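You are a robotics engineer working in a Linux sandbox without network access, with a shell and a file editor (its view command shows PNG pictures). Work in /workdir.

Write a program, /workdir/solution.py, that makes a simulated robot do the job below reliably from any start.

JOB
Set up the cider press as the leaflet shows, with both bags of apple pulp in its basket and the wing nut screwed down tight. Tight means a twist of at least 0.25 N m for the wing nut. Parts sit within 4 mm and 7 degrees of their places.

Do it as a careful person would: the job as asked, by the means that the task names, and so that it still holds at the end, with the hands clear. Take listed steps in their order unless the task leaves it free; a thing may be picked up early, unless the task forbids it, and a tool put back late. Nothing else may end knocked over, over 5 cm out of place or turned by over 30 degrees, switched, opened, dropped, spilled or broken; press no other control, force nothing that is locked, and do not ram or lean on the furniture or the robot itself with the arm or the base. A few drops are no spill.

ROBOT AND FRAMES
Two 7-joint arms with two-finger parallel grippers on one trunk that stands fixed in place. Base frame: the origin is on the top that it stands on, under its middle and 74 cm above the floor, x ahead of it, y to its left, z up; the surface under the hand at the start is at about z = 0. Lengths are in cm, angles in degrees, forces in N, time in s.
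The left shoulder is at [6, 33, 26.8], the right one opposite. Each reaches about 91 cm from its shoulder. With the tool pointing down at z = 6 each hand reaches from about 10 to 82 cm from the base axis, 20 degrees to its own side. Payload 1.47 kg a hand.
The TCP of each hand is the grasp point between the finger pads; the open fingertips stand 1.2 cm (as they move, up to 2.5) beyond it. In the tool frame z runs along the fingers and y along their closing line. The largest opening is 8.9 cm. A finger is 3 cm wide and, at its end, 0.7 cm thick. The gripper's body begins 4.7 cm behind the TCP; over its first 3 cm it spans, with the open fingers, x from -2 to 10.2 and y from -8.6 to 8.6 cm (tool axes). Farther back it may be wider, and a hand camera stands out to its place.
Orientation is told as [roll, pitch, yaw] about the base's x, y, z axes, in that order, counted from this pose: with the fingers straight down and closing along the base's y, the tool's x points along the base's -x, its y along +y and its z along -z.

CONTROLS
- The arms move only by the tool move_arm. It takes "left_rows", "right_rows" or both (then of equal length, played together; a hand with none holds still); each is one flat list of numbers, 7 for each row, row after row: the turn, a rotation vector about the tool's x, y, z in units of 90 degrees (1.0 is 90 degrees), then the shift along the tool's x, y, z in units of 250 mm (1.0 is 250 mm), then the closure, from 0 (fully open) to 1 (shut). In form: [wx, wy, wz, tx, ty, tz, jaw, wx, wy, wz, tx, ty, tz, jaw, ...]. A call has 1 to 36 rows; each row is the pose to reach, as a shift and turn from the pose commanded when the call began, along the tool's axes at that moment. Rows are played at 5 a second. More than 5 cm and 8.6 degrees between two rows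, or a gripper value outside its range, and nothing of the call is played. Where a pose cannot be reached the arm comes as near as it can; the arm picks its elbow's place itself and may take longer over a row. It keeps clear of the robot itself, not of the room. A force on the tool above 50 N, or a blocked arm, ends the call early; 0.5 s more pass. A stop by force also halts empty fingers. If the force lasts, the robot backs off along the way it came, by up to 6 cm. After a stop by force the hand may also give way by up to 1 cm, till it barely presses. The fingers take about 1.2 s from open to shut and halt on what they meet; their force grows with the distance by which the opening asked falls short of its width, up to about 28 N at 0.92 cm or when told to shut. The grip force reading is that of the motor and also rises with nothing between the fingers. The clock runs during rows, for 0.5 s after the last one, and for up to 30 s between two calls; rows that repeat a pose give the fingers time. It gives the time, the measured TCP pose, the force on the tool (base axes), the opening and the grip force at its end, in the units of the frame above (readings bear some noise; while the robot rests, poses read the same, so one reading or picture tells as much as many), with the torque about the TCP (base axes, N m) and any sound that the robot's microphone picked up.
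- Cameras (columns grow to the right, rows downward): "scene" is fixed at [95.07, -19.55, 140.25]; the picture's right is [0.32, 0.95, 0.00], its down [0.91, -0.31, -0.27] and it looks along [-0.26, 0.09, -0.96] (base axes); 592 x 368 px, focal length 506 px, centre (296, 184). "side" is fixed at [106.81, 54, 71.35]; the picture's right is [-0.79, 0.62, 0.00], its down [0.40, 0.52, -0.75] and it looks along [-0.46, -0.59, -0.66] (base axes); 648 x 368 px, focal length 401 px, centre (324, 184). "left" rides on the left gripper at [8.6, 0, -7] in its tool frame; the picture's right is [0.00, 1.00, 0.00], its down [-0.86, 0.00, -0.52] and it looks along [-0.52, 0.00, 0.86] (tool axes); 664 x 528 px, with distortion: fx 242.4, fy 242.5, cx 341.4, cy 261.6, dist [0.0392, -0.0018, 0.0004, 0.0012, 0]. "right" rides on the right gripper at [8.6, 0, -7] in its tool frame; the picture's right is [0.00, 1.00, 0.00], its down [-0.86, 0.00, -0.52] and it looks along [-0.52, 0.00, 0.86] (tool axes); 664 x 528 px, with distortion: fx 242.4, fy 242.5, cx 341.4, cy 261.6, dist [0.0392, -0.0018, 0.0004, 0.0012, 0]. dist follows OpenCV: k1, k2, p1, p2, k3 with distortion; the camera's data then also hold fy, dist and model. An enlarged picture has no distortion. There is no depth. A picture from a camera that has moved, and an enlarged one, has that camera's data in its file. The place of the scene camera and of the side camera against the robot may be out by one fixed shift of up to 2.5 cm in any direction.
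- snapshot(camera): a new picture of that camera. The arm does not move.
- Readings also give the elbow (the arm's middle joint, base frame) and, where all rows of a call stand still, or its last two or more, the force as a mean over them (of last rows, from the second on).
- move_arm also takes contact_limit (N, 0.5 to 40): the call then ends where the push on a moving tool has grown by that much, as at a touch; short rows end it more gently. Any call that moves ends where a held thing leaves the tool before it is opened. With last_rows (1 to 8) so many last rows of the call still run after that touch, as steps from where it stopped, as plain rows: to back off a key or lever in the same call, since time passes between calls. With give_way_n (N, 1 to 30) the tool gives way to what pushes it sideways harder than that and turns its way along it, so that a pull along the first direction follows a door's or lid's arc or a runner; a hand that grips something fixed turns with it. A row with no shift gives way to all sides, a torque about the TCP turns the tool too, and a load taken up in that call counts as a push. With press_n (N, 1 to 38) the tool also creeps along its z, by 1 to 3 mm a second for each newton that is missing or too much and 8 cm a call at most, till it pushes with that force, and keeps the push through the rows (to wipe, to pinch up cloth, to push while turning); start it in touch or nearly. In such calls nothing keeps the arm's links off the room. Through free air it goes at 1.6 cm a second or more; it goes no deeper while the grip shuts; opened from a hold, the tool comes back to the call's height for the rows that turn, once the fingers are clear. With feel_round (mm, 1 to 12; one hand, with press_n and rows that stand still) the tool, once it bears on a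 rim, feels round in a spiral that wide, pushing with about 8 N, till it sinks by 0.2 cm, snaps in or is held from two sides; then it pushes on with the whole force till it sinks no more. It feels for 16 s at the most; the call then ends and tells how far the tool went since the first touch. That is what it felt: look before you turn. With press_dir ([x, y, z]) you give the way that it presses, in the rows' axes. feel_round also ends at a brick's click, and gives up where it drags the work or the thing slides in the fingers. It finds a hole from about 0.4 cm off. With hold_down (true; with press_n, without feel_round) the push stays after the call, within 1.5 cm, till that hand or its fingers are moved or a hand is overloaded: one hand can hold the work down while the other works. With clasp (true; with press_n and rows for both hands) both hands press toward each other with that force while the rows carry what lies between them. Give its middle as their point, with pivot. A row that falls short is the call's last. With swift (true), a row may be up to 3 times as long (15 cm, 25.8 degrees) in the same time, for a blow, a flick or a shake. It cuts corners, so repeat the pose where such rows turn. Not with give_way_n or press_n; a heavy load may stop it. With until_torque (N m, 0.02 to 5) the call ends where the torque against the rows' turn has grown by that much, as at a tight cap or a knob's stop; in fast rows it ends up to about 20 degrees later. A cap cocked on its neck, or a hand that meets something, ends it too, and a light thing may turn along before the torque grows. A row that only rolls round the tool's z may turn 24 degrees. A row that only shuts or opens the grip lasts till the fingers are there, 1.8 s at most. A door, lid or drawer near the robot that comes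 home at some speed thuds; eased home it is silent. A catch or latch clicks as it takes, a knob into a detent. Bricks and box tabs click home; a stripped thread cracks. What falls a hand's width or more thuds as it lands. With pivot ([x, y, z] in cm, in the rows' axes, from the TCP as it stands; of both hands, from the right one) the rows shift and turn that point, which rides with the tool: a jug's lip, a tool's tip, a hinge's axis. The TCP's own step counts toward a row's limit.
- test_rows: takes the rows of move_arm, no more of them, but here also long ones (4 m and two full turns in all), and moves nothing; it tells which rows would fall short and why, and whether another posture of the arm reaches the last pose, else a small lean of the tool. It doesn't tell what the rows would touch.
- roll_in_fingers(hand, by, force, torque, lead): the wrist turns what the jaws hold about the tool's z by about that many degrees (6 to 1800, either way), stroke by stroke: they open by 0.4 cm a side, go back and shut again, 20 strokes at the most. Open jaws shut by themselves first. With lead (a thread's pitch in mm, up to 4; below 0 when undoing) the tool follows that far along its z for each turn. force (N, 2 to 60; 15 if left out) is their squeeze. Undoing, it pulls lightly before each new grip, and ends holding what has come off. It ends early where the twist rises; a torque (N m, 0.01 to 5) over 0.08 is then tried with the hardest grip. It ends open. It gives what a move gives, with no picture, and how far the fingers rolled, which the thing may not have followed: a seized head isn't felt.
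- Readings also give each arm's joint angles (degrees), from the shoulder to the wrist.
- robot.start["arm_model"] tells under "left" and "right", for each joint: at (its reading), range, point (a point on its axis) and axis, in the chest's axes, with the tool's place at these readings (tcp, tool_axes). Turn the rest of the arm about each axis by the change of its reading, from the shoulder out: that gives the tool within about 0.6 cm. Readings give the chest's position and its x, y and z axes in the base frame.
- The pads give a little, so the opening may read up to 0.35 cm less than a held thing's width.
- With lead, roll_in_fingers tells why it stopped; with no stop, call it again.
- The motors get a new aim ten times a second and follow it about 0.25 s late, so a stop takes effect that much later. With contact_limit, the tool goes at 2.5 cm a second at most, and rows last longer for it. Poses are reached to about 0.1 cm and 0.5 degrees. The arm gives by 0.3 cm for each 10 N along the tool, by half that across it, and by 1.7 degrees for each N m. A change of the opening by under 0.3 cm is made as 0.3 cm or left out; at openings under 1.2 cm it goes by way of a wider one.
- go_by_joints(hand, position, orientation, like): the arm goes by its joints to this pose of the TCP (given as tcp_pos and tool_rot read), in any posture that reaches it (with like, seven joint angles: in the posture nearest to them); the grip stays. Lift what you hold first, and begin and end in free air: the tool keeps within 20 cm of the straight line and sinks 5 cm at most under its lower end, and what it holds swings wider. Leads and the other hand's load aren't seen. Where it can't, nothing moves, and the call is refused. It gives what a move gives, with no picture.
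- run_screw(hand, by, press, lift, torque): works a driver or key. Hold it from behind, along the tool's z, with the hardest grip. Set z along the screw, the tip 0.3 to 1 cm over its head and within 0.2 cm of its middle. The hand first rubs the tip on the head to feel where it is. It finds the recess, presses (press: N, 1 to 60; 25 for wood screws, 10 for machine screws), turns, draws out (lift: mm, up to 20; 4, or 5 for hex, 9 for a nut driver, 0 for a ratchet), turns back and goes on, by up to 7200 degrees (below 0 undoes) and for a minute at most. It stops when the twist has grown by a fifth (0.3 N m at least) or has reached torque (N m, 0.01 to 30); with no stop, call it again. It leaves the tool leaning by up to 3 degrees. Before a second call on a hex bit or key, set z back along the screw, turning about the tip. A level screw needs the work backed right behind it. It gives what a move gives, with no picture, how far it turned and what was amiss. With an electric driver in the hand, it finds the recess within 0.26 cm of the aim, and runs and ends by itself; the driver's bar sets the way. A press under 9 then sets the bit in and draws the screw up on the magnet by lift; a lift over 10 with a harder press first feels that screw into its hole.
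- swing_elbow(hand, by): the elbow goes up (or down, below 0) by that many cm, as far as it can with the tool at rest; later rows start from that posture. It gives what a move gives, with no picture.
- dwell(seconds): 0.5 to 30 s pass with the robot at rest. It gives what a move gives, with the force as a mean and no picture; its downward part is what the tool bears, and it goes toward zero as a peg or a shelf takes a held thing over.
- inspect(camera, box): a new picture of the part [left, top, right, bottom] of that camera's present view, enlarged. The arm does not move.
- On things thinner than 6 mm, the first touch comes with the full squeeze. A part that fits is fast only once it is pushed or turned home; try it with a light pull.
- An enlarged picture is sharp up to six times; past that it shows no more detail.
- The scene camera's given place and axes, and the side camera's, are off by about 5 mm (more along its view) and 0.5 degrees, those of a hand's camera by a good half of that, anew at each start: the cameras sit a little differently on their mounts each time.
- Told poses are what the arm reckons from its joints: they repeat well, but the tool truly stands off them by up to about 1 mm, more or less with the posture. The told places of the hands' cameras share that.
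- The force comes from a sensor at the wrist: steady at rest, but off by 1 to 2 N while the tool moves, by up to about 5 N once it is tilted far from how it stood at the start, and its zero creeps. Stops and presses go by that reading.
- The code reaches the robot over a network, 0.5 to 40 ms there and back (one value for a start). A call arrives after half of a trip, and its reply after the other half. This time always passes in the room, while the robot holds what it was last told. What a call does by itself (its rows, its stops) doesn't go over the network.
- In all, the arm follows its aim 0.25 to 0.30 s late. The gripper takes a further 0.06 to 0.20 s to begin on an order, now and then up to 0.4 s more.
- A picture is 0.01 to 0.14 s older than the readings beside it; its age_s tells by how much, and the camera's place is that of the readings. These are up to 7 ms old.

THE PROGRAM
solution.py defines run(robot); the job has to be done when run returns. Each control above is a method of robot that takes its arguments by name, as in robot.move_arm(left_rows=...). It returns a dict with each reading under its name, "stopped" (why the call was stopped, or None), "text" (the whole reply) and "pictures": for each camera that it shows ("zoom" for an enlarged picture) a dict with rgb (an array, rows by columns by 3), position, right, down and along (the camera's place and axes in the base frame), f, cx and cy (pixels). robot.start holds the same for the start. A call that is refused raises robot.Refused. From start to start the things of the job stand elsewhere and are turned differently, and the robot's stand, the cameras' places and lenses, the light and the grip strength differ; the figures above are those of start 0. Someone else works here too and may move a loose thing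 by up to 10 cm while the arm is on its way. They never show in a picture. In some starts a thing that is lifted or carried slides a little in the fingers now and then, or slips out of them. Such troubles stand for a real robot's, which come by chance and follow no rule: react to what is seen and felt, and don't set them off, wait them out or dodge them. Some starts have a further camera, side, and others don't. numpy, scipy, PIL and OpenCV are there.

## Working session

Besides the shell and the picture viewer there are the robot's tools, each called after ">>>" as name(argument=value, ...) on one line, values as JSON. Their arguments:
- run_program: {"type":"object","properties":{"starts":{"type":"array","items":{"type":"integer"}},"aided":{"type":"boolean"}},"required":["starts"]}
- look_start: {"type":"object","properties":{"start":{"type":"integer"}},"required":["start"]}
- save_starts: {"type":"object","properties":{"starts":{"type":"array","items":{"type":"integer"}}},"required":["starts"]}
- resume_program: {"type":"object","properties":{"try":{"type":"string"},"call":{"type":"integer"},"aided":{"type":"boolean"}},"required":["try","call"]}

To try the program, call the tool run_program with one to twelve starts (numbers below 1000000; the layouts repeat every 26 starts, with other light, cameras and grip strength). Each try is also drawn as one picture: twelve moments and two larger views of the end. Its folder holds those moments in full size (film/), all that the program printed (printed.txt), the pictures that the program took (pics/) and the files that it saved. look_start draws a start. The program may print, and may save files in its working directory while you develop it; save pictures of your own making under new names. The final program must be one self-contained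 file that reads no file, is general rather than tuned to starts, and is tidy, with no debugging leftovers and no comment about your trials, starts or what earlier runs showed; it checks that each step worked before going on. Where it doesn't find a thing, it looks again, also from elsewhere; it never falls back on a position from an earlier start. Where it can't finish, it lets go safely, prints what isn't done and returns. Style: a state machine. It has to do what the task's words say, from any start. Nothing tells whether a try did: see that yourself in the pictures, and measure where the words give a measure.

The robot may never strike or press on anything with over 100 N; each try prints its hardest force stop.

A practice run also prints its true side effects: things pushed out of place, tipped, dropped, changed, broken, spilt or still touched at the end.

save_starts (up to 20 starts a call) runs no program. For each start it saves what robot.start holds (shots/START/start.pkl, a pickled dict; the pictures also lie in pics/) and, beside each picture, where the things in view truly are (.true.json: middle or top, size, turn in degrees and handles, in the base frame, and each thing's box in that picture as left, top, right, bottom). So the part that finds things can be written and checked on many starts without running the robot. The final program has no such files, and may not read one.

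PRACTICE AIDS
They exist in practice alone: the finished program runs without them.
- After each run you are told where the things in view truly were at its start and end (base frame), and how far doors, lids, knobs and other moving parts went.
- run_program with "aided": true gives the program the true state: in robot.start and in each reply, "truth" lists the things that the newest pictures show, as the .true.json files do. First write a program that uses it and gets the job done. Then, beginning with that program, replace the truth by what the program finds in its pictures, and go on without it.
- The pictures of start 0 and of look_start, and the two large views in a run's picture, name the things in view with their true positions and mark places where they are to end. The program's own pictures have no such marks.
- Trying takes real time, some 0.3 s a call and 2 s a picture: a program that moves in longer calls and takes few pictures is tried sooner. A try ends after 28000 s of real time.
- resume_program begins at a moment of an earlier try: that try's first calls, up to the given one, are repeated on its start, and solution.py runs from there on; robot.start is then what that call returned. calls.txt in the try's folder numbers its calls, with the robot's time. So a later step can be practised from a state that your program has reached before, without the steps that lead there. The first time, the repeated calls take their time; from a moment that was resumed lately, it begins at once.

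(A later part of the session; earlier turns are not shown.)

>>> run_program(starts=[55,56,58,59,60,61,63,64,78,79,80,88], aided=true)

```text
start 55: the program ran to its end; ended at 869 s after 506 calls; force stops 0; side effects: none; picture: runs/030_start55/film.png
truly, at the start (base frame, cm): press pan middle [47.5, -3.8, 11.1], turned 87.0 degrees; drain plate middle [46.5, -23.2, 1.6], turned 91.0 degrees; basket half middle [45.7, -38.9, 5.4], turned 91.0 degrees; lock staple middle [67.0, -42.4, 2.7], turned 91.0 degrees; apple pulp bag middle [28.7, 26.6, 3.5], turned 82.0 degrees; half-moon plate middle [44.1, 33.0, 1.8], turned 90.0 degrees; press block middle [62.6, -26.0, 1.7], turned 91.0 degrees; basket half middle [56.2, -38.8, 5.4], turned 91.0 degrees; lock staple middle [66.9, -35.4, 2.7], turned 91.0 degrees; apple pulp bag middle [54.1, 17.0, 3.9], turned 90.0 degrees; half-moon plate middle [53.1, 33.0, 1.8], turned 90.0 degrees; press block middle [62.5, -20.0, 1.7], turned 91.0 degrees; thrust plate middle [64.8, 15.5, 1.4], turned 90.0 degrees; brass washer middle [64.8, 24.5, 1.4], turned 90.0 degrees; wing nut middle [64.5, 34.5, 2.0], turned 90.0 degrees; yellow t-shirt middle [39.0, -65.2, 2.2], its own corners (two of the hem, then the upper outer ends) [[36.6, -60.2, 0.3], [39.5, -65.6, 0.2], [32.8, -68.4, 0.1], [50.5, -60.8, 0.2]], the middle of its top edge [42.5, -69.7, 0.2], 22% lying open
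truly, at the end (base frame, cm): press pan middle [47.5, -3.8, 11.1], turned 87.0 degrees; drain plate middle [47.0, -3.8, 5.7], turned -85.0 degrees; basket half middle [43.4, -3.4, 9.5], turned 87.0 degrees; lock staple middle [46.6, -11.7, 13.4], turned 83.0 degrees; apple pulp bag middle [49.9, -4.2, 8.6], turned -101.0 degrees; half-moon plate middle [44.0, -3.7, 13.5], turned 87.0 degrees; press block middle [47.2, -6.2, 16.2], turned 87.0 degrees; basket half middle [50.5, -3.9, 9.5], turned -93.0 degrees; lock staple middle [47.3, 4.3, 13.4], turned 83.0 degrees; apple pulp bag middle [43.5, -3.6, 8.6], turned 92.0 degrees; half-moon plate middle [49.8, -3.6, 13.5], turned -91.0 degrees; press block middle [47.1, -1.2, 16.2], turned -92.0 degrees; thrust plate middle [47.1, -3.8, 18.5], turned 87.0 degrees; brass washer middle [47.1, -3.8, 19.7], turned 102.0 degrees; wing nut middle [47.0, -3.8, 21.5], turned -8.0 degrees
The press is set up and the wing nut is tight.

start 56: the program ran to its end; ended at 900 s after 501 calls; force stops 0; side effects: none; picture: runs/030_start56/film.png
truly, at the start (base frame, cm): press pan middle [54.4, 17.0, 11.1], turned 90.0 degrees; drain plate middle [40.4, -4.4, 1.6], turned 94.0 degrees; basket half middle [40.6, -20.1, 5.4], turned 94.0 degrees; lock staple middle [62.1, -22.3, 2.7], turned 94.0 degrees; apple pulp bag middle [44.6, 34.4, 3.9], turned 126.0 degrees; half-moon plate middle [44.1, 53.0, 1.8], turned 90.0 degrees; press block middle [56.6, -6.2, 1.7], turned 94.0 degrees; basket half middle [51.1, -19.3, 5.4], turned 94.0 degrees; lock staple middle [61.5, -15.3, 2.7], turned 94.0 degrees; apple pulp bag middle [54.1, 37.0, 3.9], turned 90.0 degrees; half-moon plate middle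 [51.7, 50.0, 1.8], turned -86.0 degrees; press block middle [56.1, -0.2, 1.7], turned 94.0 degrees; thrust plate middle [64.8, 35.5, 1.4], turned 90.0 degrees; brass washer middle [64.8, 44.5, 1.4], turned 90.0 degrees; wing nut middle [64.5, 54.5, 2.0], turned 90.0 degrees; press leaflet middle [18.2, 5.4, 13.3], turned 85.0 degrees
truly, at the end (base frame, cm): press pan middle [54.4, 17.0, 11.1], turned 90.0 degrees; drain plate middle [53.8, 17.1, 5.7], turned -82.0 degrees; basket half middle [50.5, 17.2, 9.5], turned 89.0 degrees; lock staple middle [53.9, 9.0, 13.4], turned 83.0 degrees; apple pulp bag middle [56.7, 17.5, 8.6], turned -86.0 degrees; half-moon plate middle [51.1, 16.9, 13.5], turned 91.0 degrees; press block middle [53.9, 14.5, 16.2], turned -91.0 degrees; basket half middle [57.6, 16.8, 9.5], turned -91.0 degrees; lock staple middle [54.2, 25.0, 13.4], turned 83.0 degrees; apple pulp bag middle [50.9, 17.1, 8.6], turned 96.0 degrees; half-moon plate middle [57.2, 16.8, 13.5], turned -92.0 degrees; press block middle [53.9, 19.5, 16.2], turned 89.0 degrees; thrust plate middle [53.9, 16.9, 18.5], turned 90.0 degrees; brass washer middle [53.9, 17.0, 19.7], turned 105.0 degrees; wing nut middle [53.9, 17.0, 21.5], turned -4.0 degrees
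Setback in 'grasp': the fingers met something above the half-moon plate.
The press is set up and the wing nut is tight.

start 58: the program ran to its end; ended at 1005 s after 574 calls; force stops 0; side effects: none; picture: runs/030_start58/film.png
truly, at the start (base frame, cm): press pan middle [52.7, -2.5, 11.1], turned 86.0 degrees; drain plate middle [44.9, -23.0, 1.6], turned 87.0 degrees; basket half middle [39.4, -38.9, 5.4], turned -23.0 degrees; lock staple middle [64.0, -43.6, 2.7], turned 87.0 degrees; apple pulp bag middle [44.6, 17.0, 3.9], turned 90.0 degrees; half-moon plate middle [44.1, 33.0, 1.8], turned 90.0 degrees; press block middle [60.7, -26.8, 1.7], turned 87.0 degrees; basket half middle [53.5, -39.2, 5.4], turned 87.0 degrees; lock staple middle [64.4, -36.6, 2.7], turned 87.0 degrees; apple pulp bag middle [54.1, 17.0, 3.9], turned 90.0 degrees; half-moon plate middle [54.8, 34.7, 1.8], turned 34.0 degrees; press block middle [61.0, -20.9, 1.7], turned 87.0 degrees; thrust plate middle [64.8, 15.5, 1.4], turned 90.0 degrees; brass washer middle [64.8, 24.5, 1.4], turned 90.0 degrees; wing nut middle [64.5, 34.5, 2.0], turned 90.0 degrees; press leaflet middle [21.2, 1.1, 13.3], turned 84.0 degrees
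truly, at the end (base frame, cm): press pan middle [52.7, -2.6, 11.1], turned 86.0 degrees; drain plate middle [52.1, -2.5, 5.7], turned -176.0 degrees; basket half middle [55.9, -3.0, 9.5], turned -94.0 degrees; lock staple middle [51.8, -10.6, 13.4], turned 83.0 degrees; apple pulp bag middle [54.9, -2.7, 8.6], turned -90.0 degrees; half-moon plate middle [49.4, -2.6, 13.5], turned 88.0 degrees; press block middle [52.1, -5.0, 16.2], turned 86.0 degrees; basket half middle [48.7, -2.3, 9.5], turned 86.0 degrees; lock staple middle [52.8, 5.3, 13.4], turned -97.0 degrees; apple pulp bag middle [49.2, -2.1, 8.6], turned 86.0 degrees; half-moon plate middle [55.1, -2.7, 13.5], turned -92.0 degrees; press block middle [52.4, -0.1, 16.2], turned -94.0 degrees; thrust plate middle [52.2, -2.7, 18.5], turned 86.0 degrees; brass washer middle [52.2, -2.6, 19.7], turned -77.0 degrees; wing nut middle [52.2, -2.5, 21.5], turned -5.0 degrees
Setback in 'grasp': the right arm was stopped: stopped in row 4 (right hand): the held thing left the tool; the commanded pose is now the measured one.
Setback in 'carry': the press is not where it was.
Setback in 'carry': the left arm was stopped: stopped in row 7 (left hand): the held thing left the tool; the commanded pose is now the measured one.
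The press is set up and the wing nut is tight.

start 59: the program ran to its end; ended at 1520 s after 833 calls; force stops 0; side effects: none; picture: runs/030_start59/film.png
truly, at the start (base frame, cm): press pan middle [51.9, 3.0, 11.1], turned 90.0 degrees; drain plate middle [47.0, -20.8, 1.6], turned 92.0 degrees; basket half middle [46.4, -36.5, 5.4], turned 92.0 degrees; lock staple middle [67.7, -39.7, 2.7], turned 92.0 degrees; apple pulp bag middle [44.6, 22.0, 3.9], turned 90.0 degrees; half-moon plate middle [44.1, 38.0, 1.8], turned 90.0 degrees; press block middle [63.1, -23.3, 1.7], turned 92.0 degrees; basket half middle [56.9, -36.2, 5.4], turned 92.0 degrees; lock staple middle [67.5, -32.7, 2.7], turned 92.0 degrees; apple pulp bag middle [54.1, 22.0, 3.9], turned 90.0 degrees; half-moon plate middle [53.1, 38.0, 1.8], turned 90.0 degrees; press block middle [62.9, -17.3, 1.7], turned 92.0 degrees; thrust plate middle [64.8, 20.5, 1.4], turned 90.0 degrees; brass washer middle [64.8, 29.5, 1.4], turned 90.0 degrees; wing nut middle [64.5, 39.5, 2.0], turned 90.0 degrees; press leaflet middle [20.5, 4.4, 13.3], turned 77.0 degrees
truly, at the end (base frame, cm): press pan middle [51.9, 3.0, 11.1], turned 90.0 degrees; drain plate middle [51.3, 2.9, 5.7], turned -119.0 degrees; basket half middle [47.6, 3.0, 9.5], turned 90.0 degrees; lock staple middle [51.1, -4.9, 13.4], turned 92.0 degrees; apple pulp bag middle [48.4, 3.5, 8.6], turned 83.0 degrees; half-moon plate middle [48.4, 2.7, 13.5], turned 92.0 degrees; press block middle [55.7, -28.9, 1.7], turned 69.0 degrees; basket half middle [55.1, 3.1, 9.5], turned -86.0 degrees; lock staple middle [51.1, 11.0, 13.4], turned 86.0 degrees; apple pulp bag middle [54.1, 2.7, 8.6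], turned -92.0 degrees; half-moon plate middle [54.3, 3.2, 13.5], turned -89.0 degrees; press block middle [62.9, -17.3, 1.7], turned 92.0 degrees; thrust plate middle [64.8, 20.5, 1.4], turned 90.0 degrees; brass washer middle [64.8, 29.5, 1.4], turned 90.0 degrees; wing nut middle [64.5, 39.5, 2.0], turned 90.0 degrees
Setback in 'carry': the press is not where it was.
Setback in 'calibrate': the views of the pan do not agree.
Setback in 'grasp': the left arm was stopped: stopped in row 5 (left hand): the held thing left the tool; the commanded pose is now the measured one.
Setback in 'carry': the press is not where it was.
Setback in 'carry': the press is not where it was.
Setback in 'carry': the right arm was stopped: stopped in row 7 (right hand): the held thing left the tool; the commanded pose is now the measured one.
Setback in 'carry': the press is not where it was.
Setback in 'carry': the press is not where it was.
Setback in 'carry': the press is not where it was.
Setback in 'carry': the press is not where it was.
Setback in 'carry': the right arm was stopped: stopped in row 5 (right hand): the held thing left the tool; the commanded pose is now the measured one.
Setback in 'carry': the press is not where it was.
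Setback in 'carry': the press is not where it was.
Setback in 'carry': the press is not where it was.
Setback in 'carry': the press is not where it was.
Setback in 'carry': the press is not where it was.
Setback in 'carry': the press is not where it was.
Setback in 'carry': the press is not where it was.
Setback in 'carry': the press is not where it was.
Setback in 'carry': the press is not where it was.
Setback in 'carry': the press is not where it was.
Not done: 2 x block not in place; 1 x thrust plate not in place; 1 x washer not in place; 1 x wing nut not in place; wing nut not tight.

start 60: the program ran to its end; ended at 871 s after 497 calls; force stops 0; side effects: none; picture: runs/030_start60/film.png
truly, at the start (base frame, cm): press pan middle [54.7, 7.2, 11.1], turned 89.0 degrees; drain plate middle [46.3, -14.7, 1.6], turned 91.0 degrees; basket half middle [45.6, -30.4, 5.4], turned 91.0 degrees; lock staple middle [66.9, -33.7, 2.7], turned 91.0 degrees; apple pulp bag middle [30.8, 38.0, 3.5], turned 75.0 degrees; half-moon plate middle [44.1, 43.0, 1.8], turned 90.0 degrees; press block middle [62.3, -17.3, 1.7], turned 91.0 degrees; basket half middle [56.1, -30.2, 5.4], turned 91.0 degrees; lock staple middle [66.7, -26.7, 2.7], turned 91.0 degrees; apple pulp bag middle [54.1, 27.0, 3.9], turned 90.0 degrees; half-moon plate middle [53.6, 45.3, 1.8], turned -67.0 degrees; press block middle [62.2, -11.3, 1.7], turned 91.0 degrees; thrust plate middle [63.6, 24.6, 1.4], turned -154.0 degrees; brass washer middle [64.8, 34.5, 1.4], turned 90.0 degrees; wing nut middle [64.5, 44.5, 2.0], turned 90.0 degrees; press leaflet middle [18.6, -1.6, 13.3], turned 96.0 degrees
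truly, at the end (base frame, cm): press pan middle [54.7, 7.2, 11.1], turned 89.0 degrees; drain plate middle [54.3, 7.3, 5.7], turned -135.0 degrees; basket half middle [50.7, 7.2, 9.5], turned 88.0 degrees; lock staple middle [54.0, -0.9, 13.4], turned 88.0 degrees; apple pulp bag middle [51.3, 7.6, 8.6], turned 88.0 degrees; half-moon plate middle [51.2, 7.0, 13.5], turned 90.0 degrees; press block middle [54.0, 4.9, 16.2], turned -91.0 degrees; basket half middle [57.7, 7.1, 9.5], turned -91.0 degrees; lock staple middle [54.4, 15.2, 13.4], turned 88.0 degrees; apple pulp bag middle [57.4, 6.6, 8.6], turned -95.0 degrees; half-moon plate middle [57.2, 7.3, 13.5], turned -90.0 degrees; press block middle [54.2, 9.6, 16.2], turned 88.0 degrees; thrust plate middle [54.2, 7.3, 18.5], turned -155.0 degrees; brass washer middle [54.1, 7.2, 19.7], turned 104.0 degrees; wing nut middle [54.2, 7.2, 21.5], turned -1.0 degrees
The press is set up and the wing nut is tight.

start 61: the program ran to its end; ended at 1581 s after 1194 calls; force stops 0; side effects: basket tray tipped; press staple on the floor; press block on the floor; press block on the floor; basket tray on the floor; picture: runs/030_start61/film.png
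truly, at the start (base frame, cm): press pan middle [52.4, -14.2, 11.1], turned 90.0 degrees; drain plate middle [45.9, -33.0, 1.6], turned 88.0 degrees; basket half middle [38.3, -54.9, 5.5], turned -27.0 degrees; lock staple middle [65.5, -53.1, 2.7], turned 88.0 degrees; apple pulp bag middle [43.0, 6.3, 3.9], turned 89.0 degrees; half-moon plate middle [42.6, 22.3, 1.8], turned 89.0 degrees; press block middle [61.8, -36.5, 1.7], turned 88.0 degrees; basket half middle [54.9, -49.0, 5.4], turned 88.0 degrees; lock staple middle [65.7, -46.1, 2.7], turned 88.0 degrees; apple pulp bag middle [52.5, 6.2, 3.9], turned 89.0 degrees; half-moon plate middle [51.6, 22.2, 1.8], turned 89.0 degrees; press block middle [62.0, -30.5, 1.7], turned 88.0 degrees; thrust plate middle [63.2, 4.6, 1.4], turned 89.0 degrees; brass washer middle [63.3, 13.6, 1.4], turned 89.0 degrees; wing nut middle [63.1, 23.6, 2.0], turned 89.0 degrees; press leaflet middle [20.7, -0.5, 13.3], turned 78.0 degrees
truly, at the end (base frame, cm): press pan middle [52.3, -14.2, 11.1], turned 90.0 degrees; drain plate middle [51.9, -14.3, 5.7], turned -29.0 degrees; basket half middle [55.6, -14.2, 9.5], turned -90.0 degrees; lock staple middle [161.9, -54.1, -73.6], turned 2.0 degrees; apple pulp bag middle [43.0, 6.3, 3.9], turned 89.0 degrees; half-moon plate middle [42.6, 22.3, 1.8], turned 89.0 degrees; press block middle [107.9, -13.2, -72.7], turned -81.0 degrees; basket half middle [48.1, -14.7, 9.5], turned 94.0 degrees; lock staple middle [108.4, -44.6, -71.7], turned 101.0 degrees; apple pulp bag middle [52.5, 6.2, 3.9], turned 89.0 degrees; half-moon plate middle [51.6, 22.2, 1.8], turned 89.0 degrees; press block middle [106.3, -4.8, -72.7], turned -117.0 degrees; thrust plate middle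 [63.2, 4.6, 1.4], turned 89.0 degrees; brass washer middle [63.3, 13.6, 1.4], turned 89.0 degrees; wing nut middle [63.1, 23.6, 2.0], turned 89.0 degrees
Setback in 'carry': the press is not where it was.
Setback in 'recover': the right arm fell short by 1.1 cm and 2 degrees.
Setback in 'place': the basket half does not go down to its place.
Setback in 'place': the basket half cannot be made out between the fingers.
Setback in 'place': the basket half does not go down to its place.
Setback in 'place': the basket half does not go down to its place.
Setback in 'place': the basket half does not go down to its place.
Setback in 'place': the basket half does not go down to its place.
Setback in 'place': the basket half does not go down to its place.
Setback in 'place': the basket half cannot be made out between the fingers.
Setback in 'place': the basket half does not go down to its place.
Setback in 'approach': the staple is not where it was.
Not to be seen: staple
Setback in 'approach': the staple is not where it was.
Not to be seen: staple
There is no staple that can be taken to its place.
Not done: 2 x staple not in place; 2 x bag not in place; 2 x half-moon plate not in place; 2 x block not in place; 1 x thrust plate not in place; 1 x washer not in place; 1 x wing nut not in place; wing nut not tight.

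start 63: the program ran to its end; ended at 352 s after 226 calls; force stops 0; side effects: none; picture: runs/030_start63/film.png
truly, at the start (base frame, cm): press pan middle [46.3, -0.4, 11.1], turned 135.0 degrees; drain plate middle [55.9, -21.2, 1.6], turned 128.0 degrees; basket half middle [64.7, -34.3, 5.4], turned 128.0 degrees; lock staple middle [83.8, -24.4, 2.7], turned 128.0 degrees; apple pulp bag middle [26.6, 8.2, 3.9], turned 135.0 degrees; half-moon plate middle [14.9, 19.1, 1.8], turned 135.0 degrees; press block middle [70.5, -13.9, 1.7], turned 128.0 degrees; basket half middle [73.0, -27.9, 5.4], turned 128.0 degrees; lock staple middle [79.6, -18.9, 2.7], turned 128.0 degrees; apple pulp bag middle [33.3, 14.9, 3.9], turned 135.0 degrees; half-moon plate middle [21.3, 25.5, 1.8], turned 135.0 degrees; press block middle [66.8, -9.1, 1.7], turned 128.0 degrees; thrust plate middle [43.7, 20.0, 1.4], turned 100.0 degrees; brass washer middle [35.6, 27.8, 1.4], turned 135.0 degrees; wing nut middle [28.3, 34.6, 2.0], turned 135.0 degrees; pulp tray middle [28.0, 21.5, 0.6], turned 135.0 degrees
truly, at the end (base frame, cm): press pan middle [46.3, -0.4, 11.1], turned 135.0 degrees; drain plate middle [46.0, -0.6, 5.7], turned -83.0 degrees; basket half middle [43.5, -3.1, 9.5], turned 135.0 degrees; lock staple middle [83.8, -24.4, 2.7], turned 127.0 degrees; apple pulp bag middle [26.6, 8.2, 3.9], turned 135.0 degrees; half-moon plate middle [14.9, 19.1, 1.8], turned 135.0 degrees; press block middle [70.4, -13.9, 1.7], turned 127.0 degrees; basket half middle [48.4, 1.8, 9.5], turned -45.0 degrees; lock staple middle [40.2, 5.0, 13.4], turned 135.0 degrees; apple pulp bag middle [33.3, 14.9, 3.9], turned 135.0 degrees; half-moon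 plate middle [21.3, 25.5, 1.8], turned 135.0 degrees; press block middle [66.8, -9.1, 1.7], turned 127.0 degrees; thrust plate middle [43.7, 20.0, 1.4], turned 100.0 degrees; brass washer middle [35.6, 27.8, 1.4], turned 135.0 degrees; wing nut middle [28.3, 34.6, 2.0], turned 135.0 degrees
Setback in 'grasp': the right arm was stopped: stopped in row 4 (right hand): the arm was blocked (upper arm on something outside); the commanded pose is now the measured one.
There is no staple that can be taken to its place.
Not done: 1 x staple not in place; 2 x bag not in place; 2 x half-moon plate not in place; 2 x block not in place; 1 x thrust plate not in place; 1 x washer not in place; 1 x wing nut not in place; wing nut not tight.

start 64: the program ran to its end; ended at 930 s after 549 calls; force stops 0; side effects: none; picture: runs/030_start64/film.png
truly, at the start (base frame, cm): press pan middle [48.6, 7.9, 11.1], turned 87.0 degrees; drain plate middle [42.2, -14.9, 1.6], turned 98.0 degrees; basket half middle [43.3, -30.6, 5.4], turned 98.0 degrees; lock staple middle [64.8, -31.6, 2.7], turned 98.0 degrees; apple pulp bag middle [44.6, 27.0, 3.9], turned 90.0 degrees; half-moon plate middle [43.1, 44.5, 1.8], turned 48.0 degrees; press block middle [58.5, -15.8, 1.7], turned 98.0 degrees; basket half middle [53.7, -29.2, 5.4], turned 98.0 degrees; lock staple middle [63.9, -24.6, 2.7], turned 98.0 degrees; apple pulp bag middle [54.1, 27.0, 3.9], turned 90.0 degrees; half-moon plate middle [57.2, 43.8, 1.8], turned -88.0 degrees; press block middle [57.7, -9.8, 1.7], turned 98.0 degrees; thrust plate middle [64.8, 25.5, 1.4], turned 90.0 degrees; brass washer middle [64.8, 34.5, 1.4], turned 90.0 degrees; wing nut middle [64.5, 44.5, 2.0], turned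 90.0 degrees; press leaflet middle [17.3, -4.1, 13.3], turned 87.0 degrees
truly, at the end (base frame, cm): press pan middle [48.6, 7.9, 11.1], turned 87.0 degrees; drain plate middle [48.1, 7.8, 5.7], turned -91.0 degrees; basket half middle [44.6, 8.1, 9.5], turned 87.0 degrees; lock staple middle [47.7, -0.1, 13.4], turned 87.0 degrees; apple pulp bag middle [45.2, 8.2, 8.6], turned 88.0 degrees; half-moon plate middle [45.3, 7.8, 13.5], turned 88.0 degrees; press block middle [48.0, 5.5, 16.2], turned 88.0 degrees; basket half middle [51.8, 7.7, 9.5], turned -93.0 degrees; lock staple middle [48.7, 15.8, 13.4], turned 87.0 degrees; apple pulp bag middle [51.4, 7.5, 8.6], turned -91.0 degrees; half-moon plate middle [51.1, 7.5, 13.5], turned -94.0 degrees; press block middle [48.2, 10.4, 16.2], turned -92.0 degrees; thrust plate middle [48.2, 7.9, 18.5], turned 87.0 degrees; brass washer middle [48.1, 7.9, 19.7], turned 102.0 degrees; wing nut middle [48.1, 7.9, 21.5], turned -8.0 degrees
Setback in 'grasp': the right arm was stopped: stopped in row 5 (right hand): the held thing left the tool; the commanded pose is now the measured one.
Setback in 'grasp': the left arm was stopped: stopped in row 5 (left hand): the held thing left the tool; the commanded pose is now the measured one.
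The press is set up and the wing nut is tight.

start 78: the program ran to its end; ended at 1173 s after 625 calls; force stops 0; side effects: none; picture: runs/030_start78/film.png
truly, at the start (base frame, cm): press pan middle [53.6, -3.4, 11.1], turned 91.0 degrees; drain plate middle [43.9, -22.6, 1.6], turned 85.0 degrees; basket half middle [41.7, -38.2, 5.4], turned 85.0 degrees; lock staple middle [62.5, -43.7, 2.7], turned 85.0 degrees; apple pulp bag middle [44.6, 17.0, 3.9], turned 90.0 degrees; half-moon plate middle [44.1, 33.0, 1.8], turned 90.0 degrees; press block middle [59.7, -26.9, 1.7], turned 85.0 degrees; basket half middle [52.2, -39.0, 5.4], turned 85.0 degrees; lock staple middle [63.1, -36.7, 2.7], turned 85.0 degrees; apple pulp bag middle [54.1, 17.0, 3.9], turned 90.0 degrees; half-moon plate middle [57.2, 31.8, 1.8], turned -79.0 degrees; press block middle [60.1, -20.9, 1.7], turned 85.0 degrees; thrust plate middle [63.8, 14.4, 1.4], turned 8.0 degrees; brass washer middle [64.8, 24.5, 1.4], turned 90.0 degrees; wing nut middle [64.5, 34.5, 2.0], turned 90.0 degrees; press leaflet middle [19.5, 3.8, 13.3], turned 92.0 degrees
truly, at the end (base frame, cm): press pan middle [53.6, -3.4, 11.1], turned 91.0 degrees; drain plate middle [53.1, -3.4, 5.7], turned -142.0 degrees; basket half middle [49.7, -3.3, 9.5], turned 90.0 degrees; lock staple middle [53.3, -11.3, 13.4], turned 90.0 degrees; apple pulp bag middle [56.2, -3.1, 8.6], turned -91.0 degrees; half-moon plate middle [50.3, -3.1, 13.5], turned 90.0 degrees; press block middle [53.2, -1.0, 16.2], turned -88.0 degrees; basket half middle [56.7, -3.2, 9.5], turned -89.0 degrees; lock staple middle [53.1, 4.6, 13.4], turned 91.0 degrees; apple pulp bag middle [50.2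, -3.0, 8.6], turned 87.0 degrees; half-moon plate middle [56.2, -3.0, 13.5], turned -87.0 degrees; press block middle [53.3, -5.8, 16.2], turned -89.0 degrees; thrust plate middle [53.1, -3.4, 18.5], turned 10.0 degrees; brass washer middle [53.2, -3.3, 19.7], turned -73.0 degrees; wing nut middle [53.1, -3.4, 21.5], turned -4.0 degrees
Setback in 'carry': the right arm finds no way.
Setback in 'grasp': the drain plate is not where it was.
Setback in 'carry': the right arm finds no way.
Setback in 'carry': the right arm finds no way.
Setback in 'carry': the right arm finds no way.
Setback in 'carry': the right arm finds no way.
Setback in 'carry': the right arm finds no way.
The press is set up and the wing nut is tight.

start 79: the program ran to its end; ended at 864 s after 505 calls; force stops 0; side effects: none; picture: runs/030_start79/film.png
truly, at the start (base frame, cm): press pan middle [52.0, 6.6, 11.1], turned 94.0 degrees; drain plate middle [41.2, -12.8, 1.6], turned 88.0 degrees; basket half middle [39.7, -28.4, 5.4], turned 88.0 degrees; lock staple middle [60.8, -33.0, 2.7], turned 88.0 degrees; apple pulp bag middle [36.0, 31.7, 3.5], turned -99.0 degrees; half-moon plate middle [44.1, 43.0, 1.8], turned 90.0 degrees; press block middle [57.1, -16.3, 1.7], turned 88.0 degrees; basket half middle [50.2, -28.8, 5.4], turned 88.0 degrees; lock staple middle [61.0, -26.0, 2.7], turned 88.0 degrees; apple pulp bag middle [48.1, 23.3, 3.9], turned 145.0 degrees; half-moon plate middle [54.8, 40.5, 1.8], turned -5.0 degrees; press block middle [57.3, -10.3, 1.7], turned 88.0 degrees; thrust plate middle [64.8, 25.5, 1.4], turned 90.0 degrees; brass washer middle [64.8, 34.5, 1.4], turned 90.0 degrees; wing nut middle [64.5, 44.5, 2.0], turned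 90.0 degrees; press leaflet middle [21.2, -6.0, 13.3], turned 91.0 degrees
truly, at the end (base frame, cm): press pan middle [52.0, 6.6, 11.1], turned 94.0 degrees; drain plate middle [51.5, 6.7, 5.7], turned -124.0 degrees; basket half middle [48.0, 6.4, 9.5], turned 93.0 degrees; lock staple middle [51.0, 14.6, 13.4], turned 94.0 degrees; apple pulp bag middle [54.5, 7.1, 8.6], turned -88.0 degrees; half-moon plate middle [48.6, 6.3, 13.5], turned 95.0 degrees; press block middle [51.4, 9.1, 16.2], turned 94.0 degrees; basket half middle [55.0, 6.9, 9.5], turned -86.0 degrees; lock staple middle [52.0, -1.4, 13.4], turned 95.0 degrees; apple pulp bag middle [48.4, 6.8, 8.6], turned 92.0 degrees; half-moon plate middle [54.4, 6.7, 13.5], turned -85.0 degrees; press block middle [51.7, 4.2, 16.2], turned 93.0 degrees; thrust plate middle [51.6, 6.5, 18.5], turned 94.0 degrees; brass washer middle [51.5, 6.7, 19.7], turned 109.0 degrees; wing nut middle [51.5, 6.6, 21.5], turned -2.0 degrees
The press is set up and the wing nut is tight.

start 80: the program ran to its end; ended at 925 s after 584 calls; force stops 0; side effects: none; picture: runs/030_start80/film.png
truly, at the start (base frame, cm): press pan middle [52.5, 12.3, 11.1], turned 91.0 degrees; drain plate middle [46.6, -6.7, 1.6], turned 173.0 degrees; basket half middle [45.4, -23.4, 5.4], turned 92.0 degrees; lock staple middle [66.7, -26.4, 2.7], turned 92.0 degrees; apple pulp bag middle [45.1, 31.6, 3.9], turned 92.0 degrees; half-moon plate middle [44.1, 47.6, 1.8], turned 92.0 degrees; press block middle [61.9, -10.0, 1.7], turned 92.0 degrees; basket half middle [55.9, -23.0, 5.4], turned 92.0 degrees; lock staple middle [66.5, -19.4, 2.7], turned 92.0 degrees; apple pulp bag middle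 [54.6, 31.9, 3.9], turned 92.0 degrees; half-moon plate middle [53.1, 47.8, 1.8], turned 92.0 degrees; press block middle [61.7, -4.0, 1.7], turned 92.0 degrees; thrust plate middle [65.3, 30.7, 1.4], turned 92.0 degrees; brass washer middle [65.1, 39.7, 1.4], turned 92.0 degrees; wing nut middle [64.5, 49.7, 2.0], turned 92.0 degrees; press leaflet middle [19.8, 2.0, 13.3], turned 80.0 degrees
truly, at the end (base frame, cm): press pan middle [52.5, 12.3, 11.1], turned 91.0 degrees; drain plate middle [52.1, 12.3, 5.7], turned -33.0 degrees; basket half middle [48.5, 12.2, 9.5], turned 91.0 degrees; lock staple middle [52.1, 4.2, 13.4], turned -89.0 degrees; apple pulp bag middle [45.1, 31.6, 3.9], turned 92.0 degrees; half-moon plate middle [44.1, 47.6, 1.8], turned 92.0 degrees; press block middle [61.9, -10.0, 1.7], turned 92.0 degrees; basket half middle [55.5, 12.3, 9.5], turned -89.0 degrees; lock staple middle [66.1, -22.0, 2.0], turned -88.0 degrees; apple pulp bag middle [54.6, 31.9, 3.9], turned 92.0 degrees; half-moon plate middle [53.1, 47.8, 1.8], turned 92.0 degrees; press block middle [61.7, -4.0, 1.7], turned 92.0 degrees; thrust plate middle [65.3, 30.7, 1.4], turned 92.0 degrees; brass washer middle [65.1, 39.7, 1.4], turned 92.0 degrees; wing nut middle [64.5, 49.7, 2.0], turned 92.0 degrees
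Setback in 'carry': the right arm finds no way.
Setback in 'carry': the right arm finds no way.
Setback in 'carry': the right arm finds no way.
Setback in 'carry': the right arm finds no way.
Setback in 'carry': the right arm finds no way.
Setback in 'carry': the right arm finds no way.
Setback in 'grasp': the drain plate is not where it was.
Setback in 'carry': the right arm was stopped: stopped in row 1 (right hand): the held thing left the tool; the commanded pose is now the measured one.
Not to be seen: staple
There is no staple that can be taken to its place.
Not done: 1 x staple not in place; 2 x bag not in place; 2 x half-moon plate not in place; 2 x block not in place; 1 x thrust plate not in place; 1 x washer not in place; 1 x wing nut not in place; wing nut not tight.

start 88: the program ran to its end; ended at 861 s after 494 calls; force stops 0; side effects: none; picture: runs/030_start88/film.png
truly, at the start (base frame, cm): press pan middle [54.5, 1.7, 11.1], turned 92.0 degrees; drain plate middle [40.7, -19.7, 1.6], turned 93.0 degrees; basket half middle [40.6, -35.4, 5.4], turned 93.0 degrees; lock staple middle [62.0, -38.0, 2.7], turned 93.0 degrees; apple pulp bag middle [44.6, 22.0, 3.9], turned 90.0 degrees; half-moon plate middle [44.1, 38.0, 1.8], turned 90.0 degrees; press block middle [56.9, -21.8, 1.7], turned 93.0 degrees; basket half middle [51.1, -34.8, 5.4], turned 93.0 degrees; lock staple middle [61.6, -31.0, 2.7], turned 93.0 degrees; apple pulp bag middle [54.1, 22.0, 3.9], turned 90.0 degrees; half-moon plate middle [53.1, 38.0, 1.8], turned 90.0 degrees; press block middle [56.5, -15.8, 1.7], turned 93.0 degrees; thrust plate middle [64.8, 20.5, 1.4], turned 90.0 degrees; brass washer middle [64.8, 29.5, 1.4], turned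 90.0 degrees; wing nut middle [64.5, 39.5, 2.0], turned 90.0 degrees; press leaflet middle [19.9, 5.7, 13.3], turned 87.0 degrees
truly, at the end (base frame, cm): press pan middle [54.5, 1.7, 11.1], turned 92.0 degrees; drain plate middle [54.0, 1.7, 5.7], turned -100.0 degrees; basket half middle [50.6, 1.7, 9.5], turned 92.0 degrees; lock staple middle [54.4, -6.3, 13.4], turned 87.0 degrees; apple pulp bag middle [57.0, 2.1, 8.6], turned -88.0 degrees; half-moon plate middle [51.2, 1.4, 13.5], turned 92.0 degrees; press block middle [54.0, 4.1, 16.2], turned 92.0 degrees; basket half middle [57.6, 1.7, 9.5], turned -88.0 degrees; lock staple middle [53.8, 9.6, 13.4], turned 86.0 degrees; apple pulp bag middle [51.1, 1.8, 8.6], turned 92.0 degrees; half-moon plate middle [57.0, 1.9, 13.5], turned -86.0 degrees; press block middle [54.0, -0.7, 16.2], turned 91.0 degrees; thrust plate middle [54.0, 1.7, 18.5], turned 92.0 degrees; brass washer middle [54.0, 1.7, 19.7], turned -73.0 degrees; wing nut middle [54.0, 1.7, 21.5], turned 0.0 degrees
The press is set up and the wing nut is tight.
```

```bash
cd /workdir && ls runs/030_start61
grep -n "SETBACK\|PLAN\|  ! \|sound" runs/030_start61/dbg.txt | cut -c1-170 | head -50; sed -n '20,110p' runs/030_start61/dbg.txt | cut -c1-165
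```

```text
calls.txt
dbg.txt
film
film.png
log.pkl
pics
printed.txt
solution.py
23:   PLAN drain plate right cost 2.7 at [ 46.13 -32.86  -0.01] h -135 t 34 put h 90 (0, 0, 4.5, 0) side -1.0
44:   PLAN basket half right cost 7.5 at [ 58.4  -49.07   0.69] h -92 t -22 put h -90 (0, 0, 4.5, 180) side -1.0
66:   PLAN basket half right cost 7.9 at [ 36.69 -58.01   0.72] h -27 t -22 put h -90 (0, 0, 4.5, 0) side 1.0
74:      SETBACK carry the press is not where it was
76:      SETBACK recover the right arm fell short by 1.1 cm and 2 degrees
83:   PLAN basket half right cost 8.0 at [ 36.37 -57.72   0.3 ] h -30 t -22 put h -90 (0, 0, 4.5, 0) side 1.0
129:      SETBACK place the basket half does not go down to its place
136:   PLAN basket half right cost 8.0 at [ 36.3  -57.72   0.25] h -29 t -22 put h -90 (0, 0, 4.5, 0) side 1.0
152:      SETBACK place the basket half cannot be made out between the fingers
159:   PLAN basket half right cost 7.7 at [ 37.74 -58.61   0.21] h -25 t -22 put h -90 (0, 0, 4.5, 0) side 1.0
205:      SETBACK place the basket half does not go down to its place
212:   PLAN basket half right cost 7.7 at [ 37.76 -58.72   0.27] h -25 t -22 put h -90 (0, 0, 4.5, 0) side 1.0
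258:      SETBACK place the basket half does not go down to its place
265:   PLAN basket half right cost 7.7 at [ 37.72 -58.67   0.24] h -24 t -22 put h -90 (0, 0, 4.5, 0) side 1.0
311:      SETBACK place the basket half does not go down to its place
318:   PLAN basket half right cost 7.7 at [ 37.66 -58.73   0.24] h -24 t -22 put h -90 (0, 0, 4.5, 0) side 1.0
364:      SETBACK place the basket half does not go down to its place
371:   PLAN basket half right cost 7.7 at [ 37.59 -58.69   0.25] h -24 t -22 put h -90 (0, 0, 4.5, 0) side 1.0
417:      SETBACK place the basket half does not go down to its place
424:   PLAN basket half right cost 7.7 at [ 37.58 -58.68   0.26] h -23 t -22 put h -90 (0, 0, 4.5, 0) side 1.0
440:      SETBACK place the basket half cannot be made out between the fingers
448:   PLAN basket half right cost 7.6 at [ 40.93 -59.18   0.28] h -2 t -22 put h -90 (0, 0, 4.5, 0) side 1.0
494:      SETBACK place the basket half does not go down to its place
501:   PLAN basket half right cost 7.6 at [ 40.86 -59.27   0.25] h -2 t -22 put h -90 (0, 0, 4.5, 0) side 1.0
552:   PLAN staple right cost 3.5 at [ 65.78 -46.2    0.6 ] h -2 t -0 put h 179 (0, 8, 11.3, 0) side 0.0
555:      SETBACK approach the staple is not where it was
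566:   PLAN staple right cost 3.5 at [ 65.56 -53.06   0.6 ] h -2 t -0 put h 179 (0, 8, 11.3, 0) side 0.0
569:      SETBACK approach the staple is not where it was
    sight   staple with hol m 0.87 | moved -0.09 -0.21  0.00 y  1.0 t 0.0 | err  0.06  0.04  0.00 y  0.4 tilt 0/0
    sight   basket half     m 0.69 | moved  0.07 -0.19  0.32 y  0.6 t 0.2 | err  0.05  0.03  0.22 y -0.0 tilt 0/0
[108 s, call 69, cpu 54] choose
   PLAN drain plate right cost 2.7 at [ 46.13 -32.86  -0.01] h -135 t 34 put h 90 (0, 0, 4.5, 0) side -1.0
[108 s, call 69, cpu 54] approach
    sight   drain plate     m 0.56 | moved -0.11  0.07  0.38 y  0.0 t 0.1 | err  0.23 -0.12 -0.03 y  0.0 tilt 0/3
[111 s, call 71, cpu 54] grasp
    sight   drain plate     m 0.53 | moved  0.21  0.26  0.03 y  0.0 t 0.5 | err  0.50 -0.32 -0.01 y  0.0 tilt 0/3
      width 2.6
[119 s, call 78, cpu 54] carry
    press   pan             m 0.79 | moved  0.02  0.11  0.00 y  0.1 t 0.0 | err -0.03  0.16  0.00 y -0.3 tilt 0/0
      line up [ 0.12  0.07 -0.04]
    load    drain plate     m 0.66 | moved -0.21 -0.20  0.10 y  0.0 t 2.5 | err -0.14  0.05  0.04 y  0.0 tilt 2/2
[129 s, call 83, cpu 55] place
      lower 16.6 [0. 0.] False left 16.60 [-0.5  0.8 -1.5]
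      lower 1.5 [0. 0.] False left 1.57 [-0.3  0.7 -1.5]
      line up [ 0.11  0.07 -0.02]
    load    drain plate     m 0.75 | moved -0.02 -0.03 -0.02 y  0.0 t 0.1 | err -0.13  0.08  0.05 y  0.0 tilt 0/0
      lower -0.5 [0. 0.] True left 0.04 [-0.5  0.8 -1.6]
[146 s, call 93, cpu 55] verify
    press   pan             m 0.85 | moved -0.03 -0.12  0.00 y -0.1 t 0.0 | err -0.06  0.05  0.00 y -0.4 tilt 0/0
      line up [ 0.08 -0.01 -0.01]
    verify  drain plate     m 0.78 | moved -0.06  0.03 -0.01 y  0.0 t 0.5 | err -0.05  0.03 -0.01 y  0.0 tilt 0/1 | TRUE -0.01  0.01  0.00 y  0.0 tilt 0
[149 s, call 97, cpu 56] choose
   PLAN basket half right cost 7.5 at [ 58.4  -49.07   0.69] h -92 t -22 put h -90 (0, 0, 4.5, 180) side -1.0
[149 s, call 97, cpu 57] approach
    sight   basket half     m 0.75 | moved  0.03 -0.14 -0.13 y  0.2 t 0.3 | err  0.08 -0.19  0.16 y  0.4 tilt 0/0
[156 s, call 99, cpu 57] grasp
    sight   basket half     m 0.74 | moved -0.08 -0.05 -0.01 y  0.1 t 0.5 | err  0.00 -0.24  0.15 y  0.5 tilt 0/1
      width 1.25
[164 s, call 104, cpu 58] carry
    press   pan             m 0.78 | moved  0.09  0.05  0.00 y  0.1 t 0.0 | err  0.02  0.09  0.00 y -0.3 tilt 0/0
      line up [ 0.16  0.03 -0.01]
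    load    basket half     m 0.61 | moved -0.02  0.11  0.00 y -0.9 t 0.5 | err  0.04 -0.06  0.17 y -0.1 tilt 1/0
[172 s, call 111, cpu 59] place
      lower 16.6 [0. 0.] False left 16.70 [-0.4  0.9 -1.7]
      lower 3.0 [0. 0.] False left 3.01 [-0.4  0.9 -1.6]
      line up [ 0.18  0.02 -0.02]
    load    basket half     m 0.59 | moved -0.05  0.04 -0.06 y  0.0 t 0.4 | err  0.08 -0.07  0.15 y -0.1 tilt 0/1
      lower -0.5 [0. 0.] True left 0.14 [-0.5  1.  -1.7]
[194 s, call 125, cpu 60] verify
    press   pan             m 0.79 | moved -0.09 -0.06  0.00 y -0.1 t 0.0 | err -0.07  0.03  0.00 y -0.4 tilt 0/0
    half    basket half     m 0.72 | moved -0.08  0.01 -0.00 y  0.5 t 0.0 | err  0.14 -0.02 -0.00 y  0.0 tilt 0/0 | TRUE -0.16  0.00  0.00 y  0.0 tilt 0
      line up [ 0.07 -0.   -0.01]
    verify  basket half     m 0.61 | moved -0.12  0.02  0.03 y  0.7 t 0.3 | err  0.11 -0.02  0.03 y  0.3 tilt 0/0 | TRUE -0.16  0.00  0.00 y  0.0 tilt 0
[199 s, call 131, cpu 61] choose
   PLAN basket half right cost 7.9 at [ 36.69 -58.01   0.72] h -27 t -22 put h -90 (0, 0, 4.5, 0) side 1.0
[199 s, call 131, cpu 61] approach
    sight   basket half     m 0.74 | moved  0.12 -0.01 -0.01 y  0.3 t 0.1 | err  0.16  0.02  0.21 y  0.3 tilt 0/0
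[203 s, call 133, cpu 62] grasp
    sight   basket half     m 0.75 | moved  0.02 -0.00 -0.09 y -0.1 t 0.2 | err  0.18  0.02  0.12 y  0.2 tilt 0/0
      width 1.25
[212 s, call 140, cpu 62] carry
    press   pan             m 0.18 | moved  0.03  0.10  0.00 y -0.1 t 0.0 | err -0.03  0.13  0.00 y -0.5 tilt 0/0
      SETBACK carry the press is not where it was
[217 s, call 142, cpu 62] recover
      SETBACK recover the right arm fell short by 1.1 cm and 2 degrees
[222 s, call 143, cpu 62] recover
    sight   basket half     m 0.62 | moved -0.02  0.42 -0.32 y -2.7 t 0.1 | err  0.07 -0.01  0.30 y  0.5 tilt 0/0
    press   pan             m 0.72 | moved  0.03  0.03  0.00 y  0.1 t 0.0 | err -0.04  0.06  0.00 y -0.3 tilt 0/0
    half    basket half     m 0.26 | moved  0.02  0.07  0.00 y  1.9 t 0.0 | err -0.01 -0.05 -0.00 y-22.4 tilt 0/0 | TRUE  0.05  0.06  0.00 y 24.0 tilt 0
[241 s, call 153, cpu 64] find_parts
[241 s, call 153, cpu 64] choose
   PLAN basket half right cost 8.0 at [ 36.37 -57.72   0.3 ] h -30 t -22 put h -90 (0, 0, 4.5, 0) side 1.0
[241 s, call 153, cpu 64] approach
    sight   basket half     m 0.73 | moved  0.11  0.03 -0.08 y  0.0 t 0.2 | err  0.18  0.02  0.22 y  0.5 tilt 0/0
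[245 s, call 155, cpu 64] grasp
    sight   basket half     m 0.73 | moved -0.08  0.06 -0.05 y -0.1 t 0.7 | err  0.10  0.08  0.17 y  0.4 tilt 0/1
      width 1.25
[255 s, call 162, cpu 65] carry
    press   pan             m 0.69 | moved  0.04  0.10  0.00 y -0.1 t 0.0 | err -0.00  0.16  0.00 y -0.5 tilt 0/0
    half    basket half     m 0.32 | moved  0.13  0.06  0.00 y  2.0 t 0.0 | err  0.02 -0.18 -0.00 y-22.4 tilt 0/0 | TRUE  0.05  0.06  0.00 y 24.0 tilt 0
      line up [ 0.13  0.07 -0.02]
    load    basket half     m 0.66 | moved  0.05  0.00 -0.11 y  0.6 t 0.3 | err  0.01  0.11  0.12 y -0.6 tilt 1/1
[262 s, call 167, cpu 66] place
      lower 16.6 [0. 0.] False left 16.51 [ 0.1  0.9 -1.8]
      lower 3.0 [0. 0.] True left 9.97 [-0.3  1.  -1.4]
      line up [ 0.13  0.06 -0.02]
    load    basket half     m 0.66 | moved -0.06 -0.09  0.03 y  0.0 t 0.6 | err  0.08  0.03  0.00 y -0.4 tilt 0/1
      lower 3.0 [0.17 0.  ] True left 10.01 [ 0.1  1.  -1.7]
      line up [ 0.13  0.06 -0.02]
    load    basket half     m 0.65 | moved -0.04 -0.07  0.04 y  0.1 t 0.5 | err -0.00  0.08  0.05 y -0.3 tilt 1/1
      lower 3.0 [0.   0.17] True left 10.02 [ 0.1  0.9 -1.9]
      line up [ 0.13  0.06 -0.02]
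    load    basket half     m 0.66 | moved -0.03 -0.39 -0.05 y  0.2 t 2.6 | err  0.03 -0.15  0.08 y -0.1 tilt 3/3
      lower 3.0 [-0.17  0.  ] True left 9.98 [-0.1  1.1 -1.8]
      line up [ 0.13  0.06 -0.02]
    load    basket half     m 0.64 | moved -0.04 -0.61 -0.06 y  0.4 t 3.8 | err  0.07 -0.17  0.02 y -0.2 tilt 4/4
      lower 3.0 [-0.   -0.17] True left 9.98 [ 0.3  0.9 -1.5]
      line up [ 0.13  0.06 -0.01]
    load    basket half     m 0.63 | moved -0.02 -0.07  0.01 y  0.2 t 0.7 | err  0.10  0.08 -0.01 y  0.0 tilt 1/1
```

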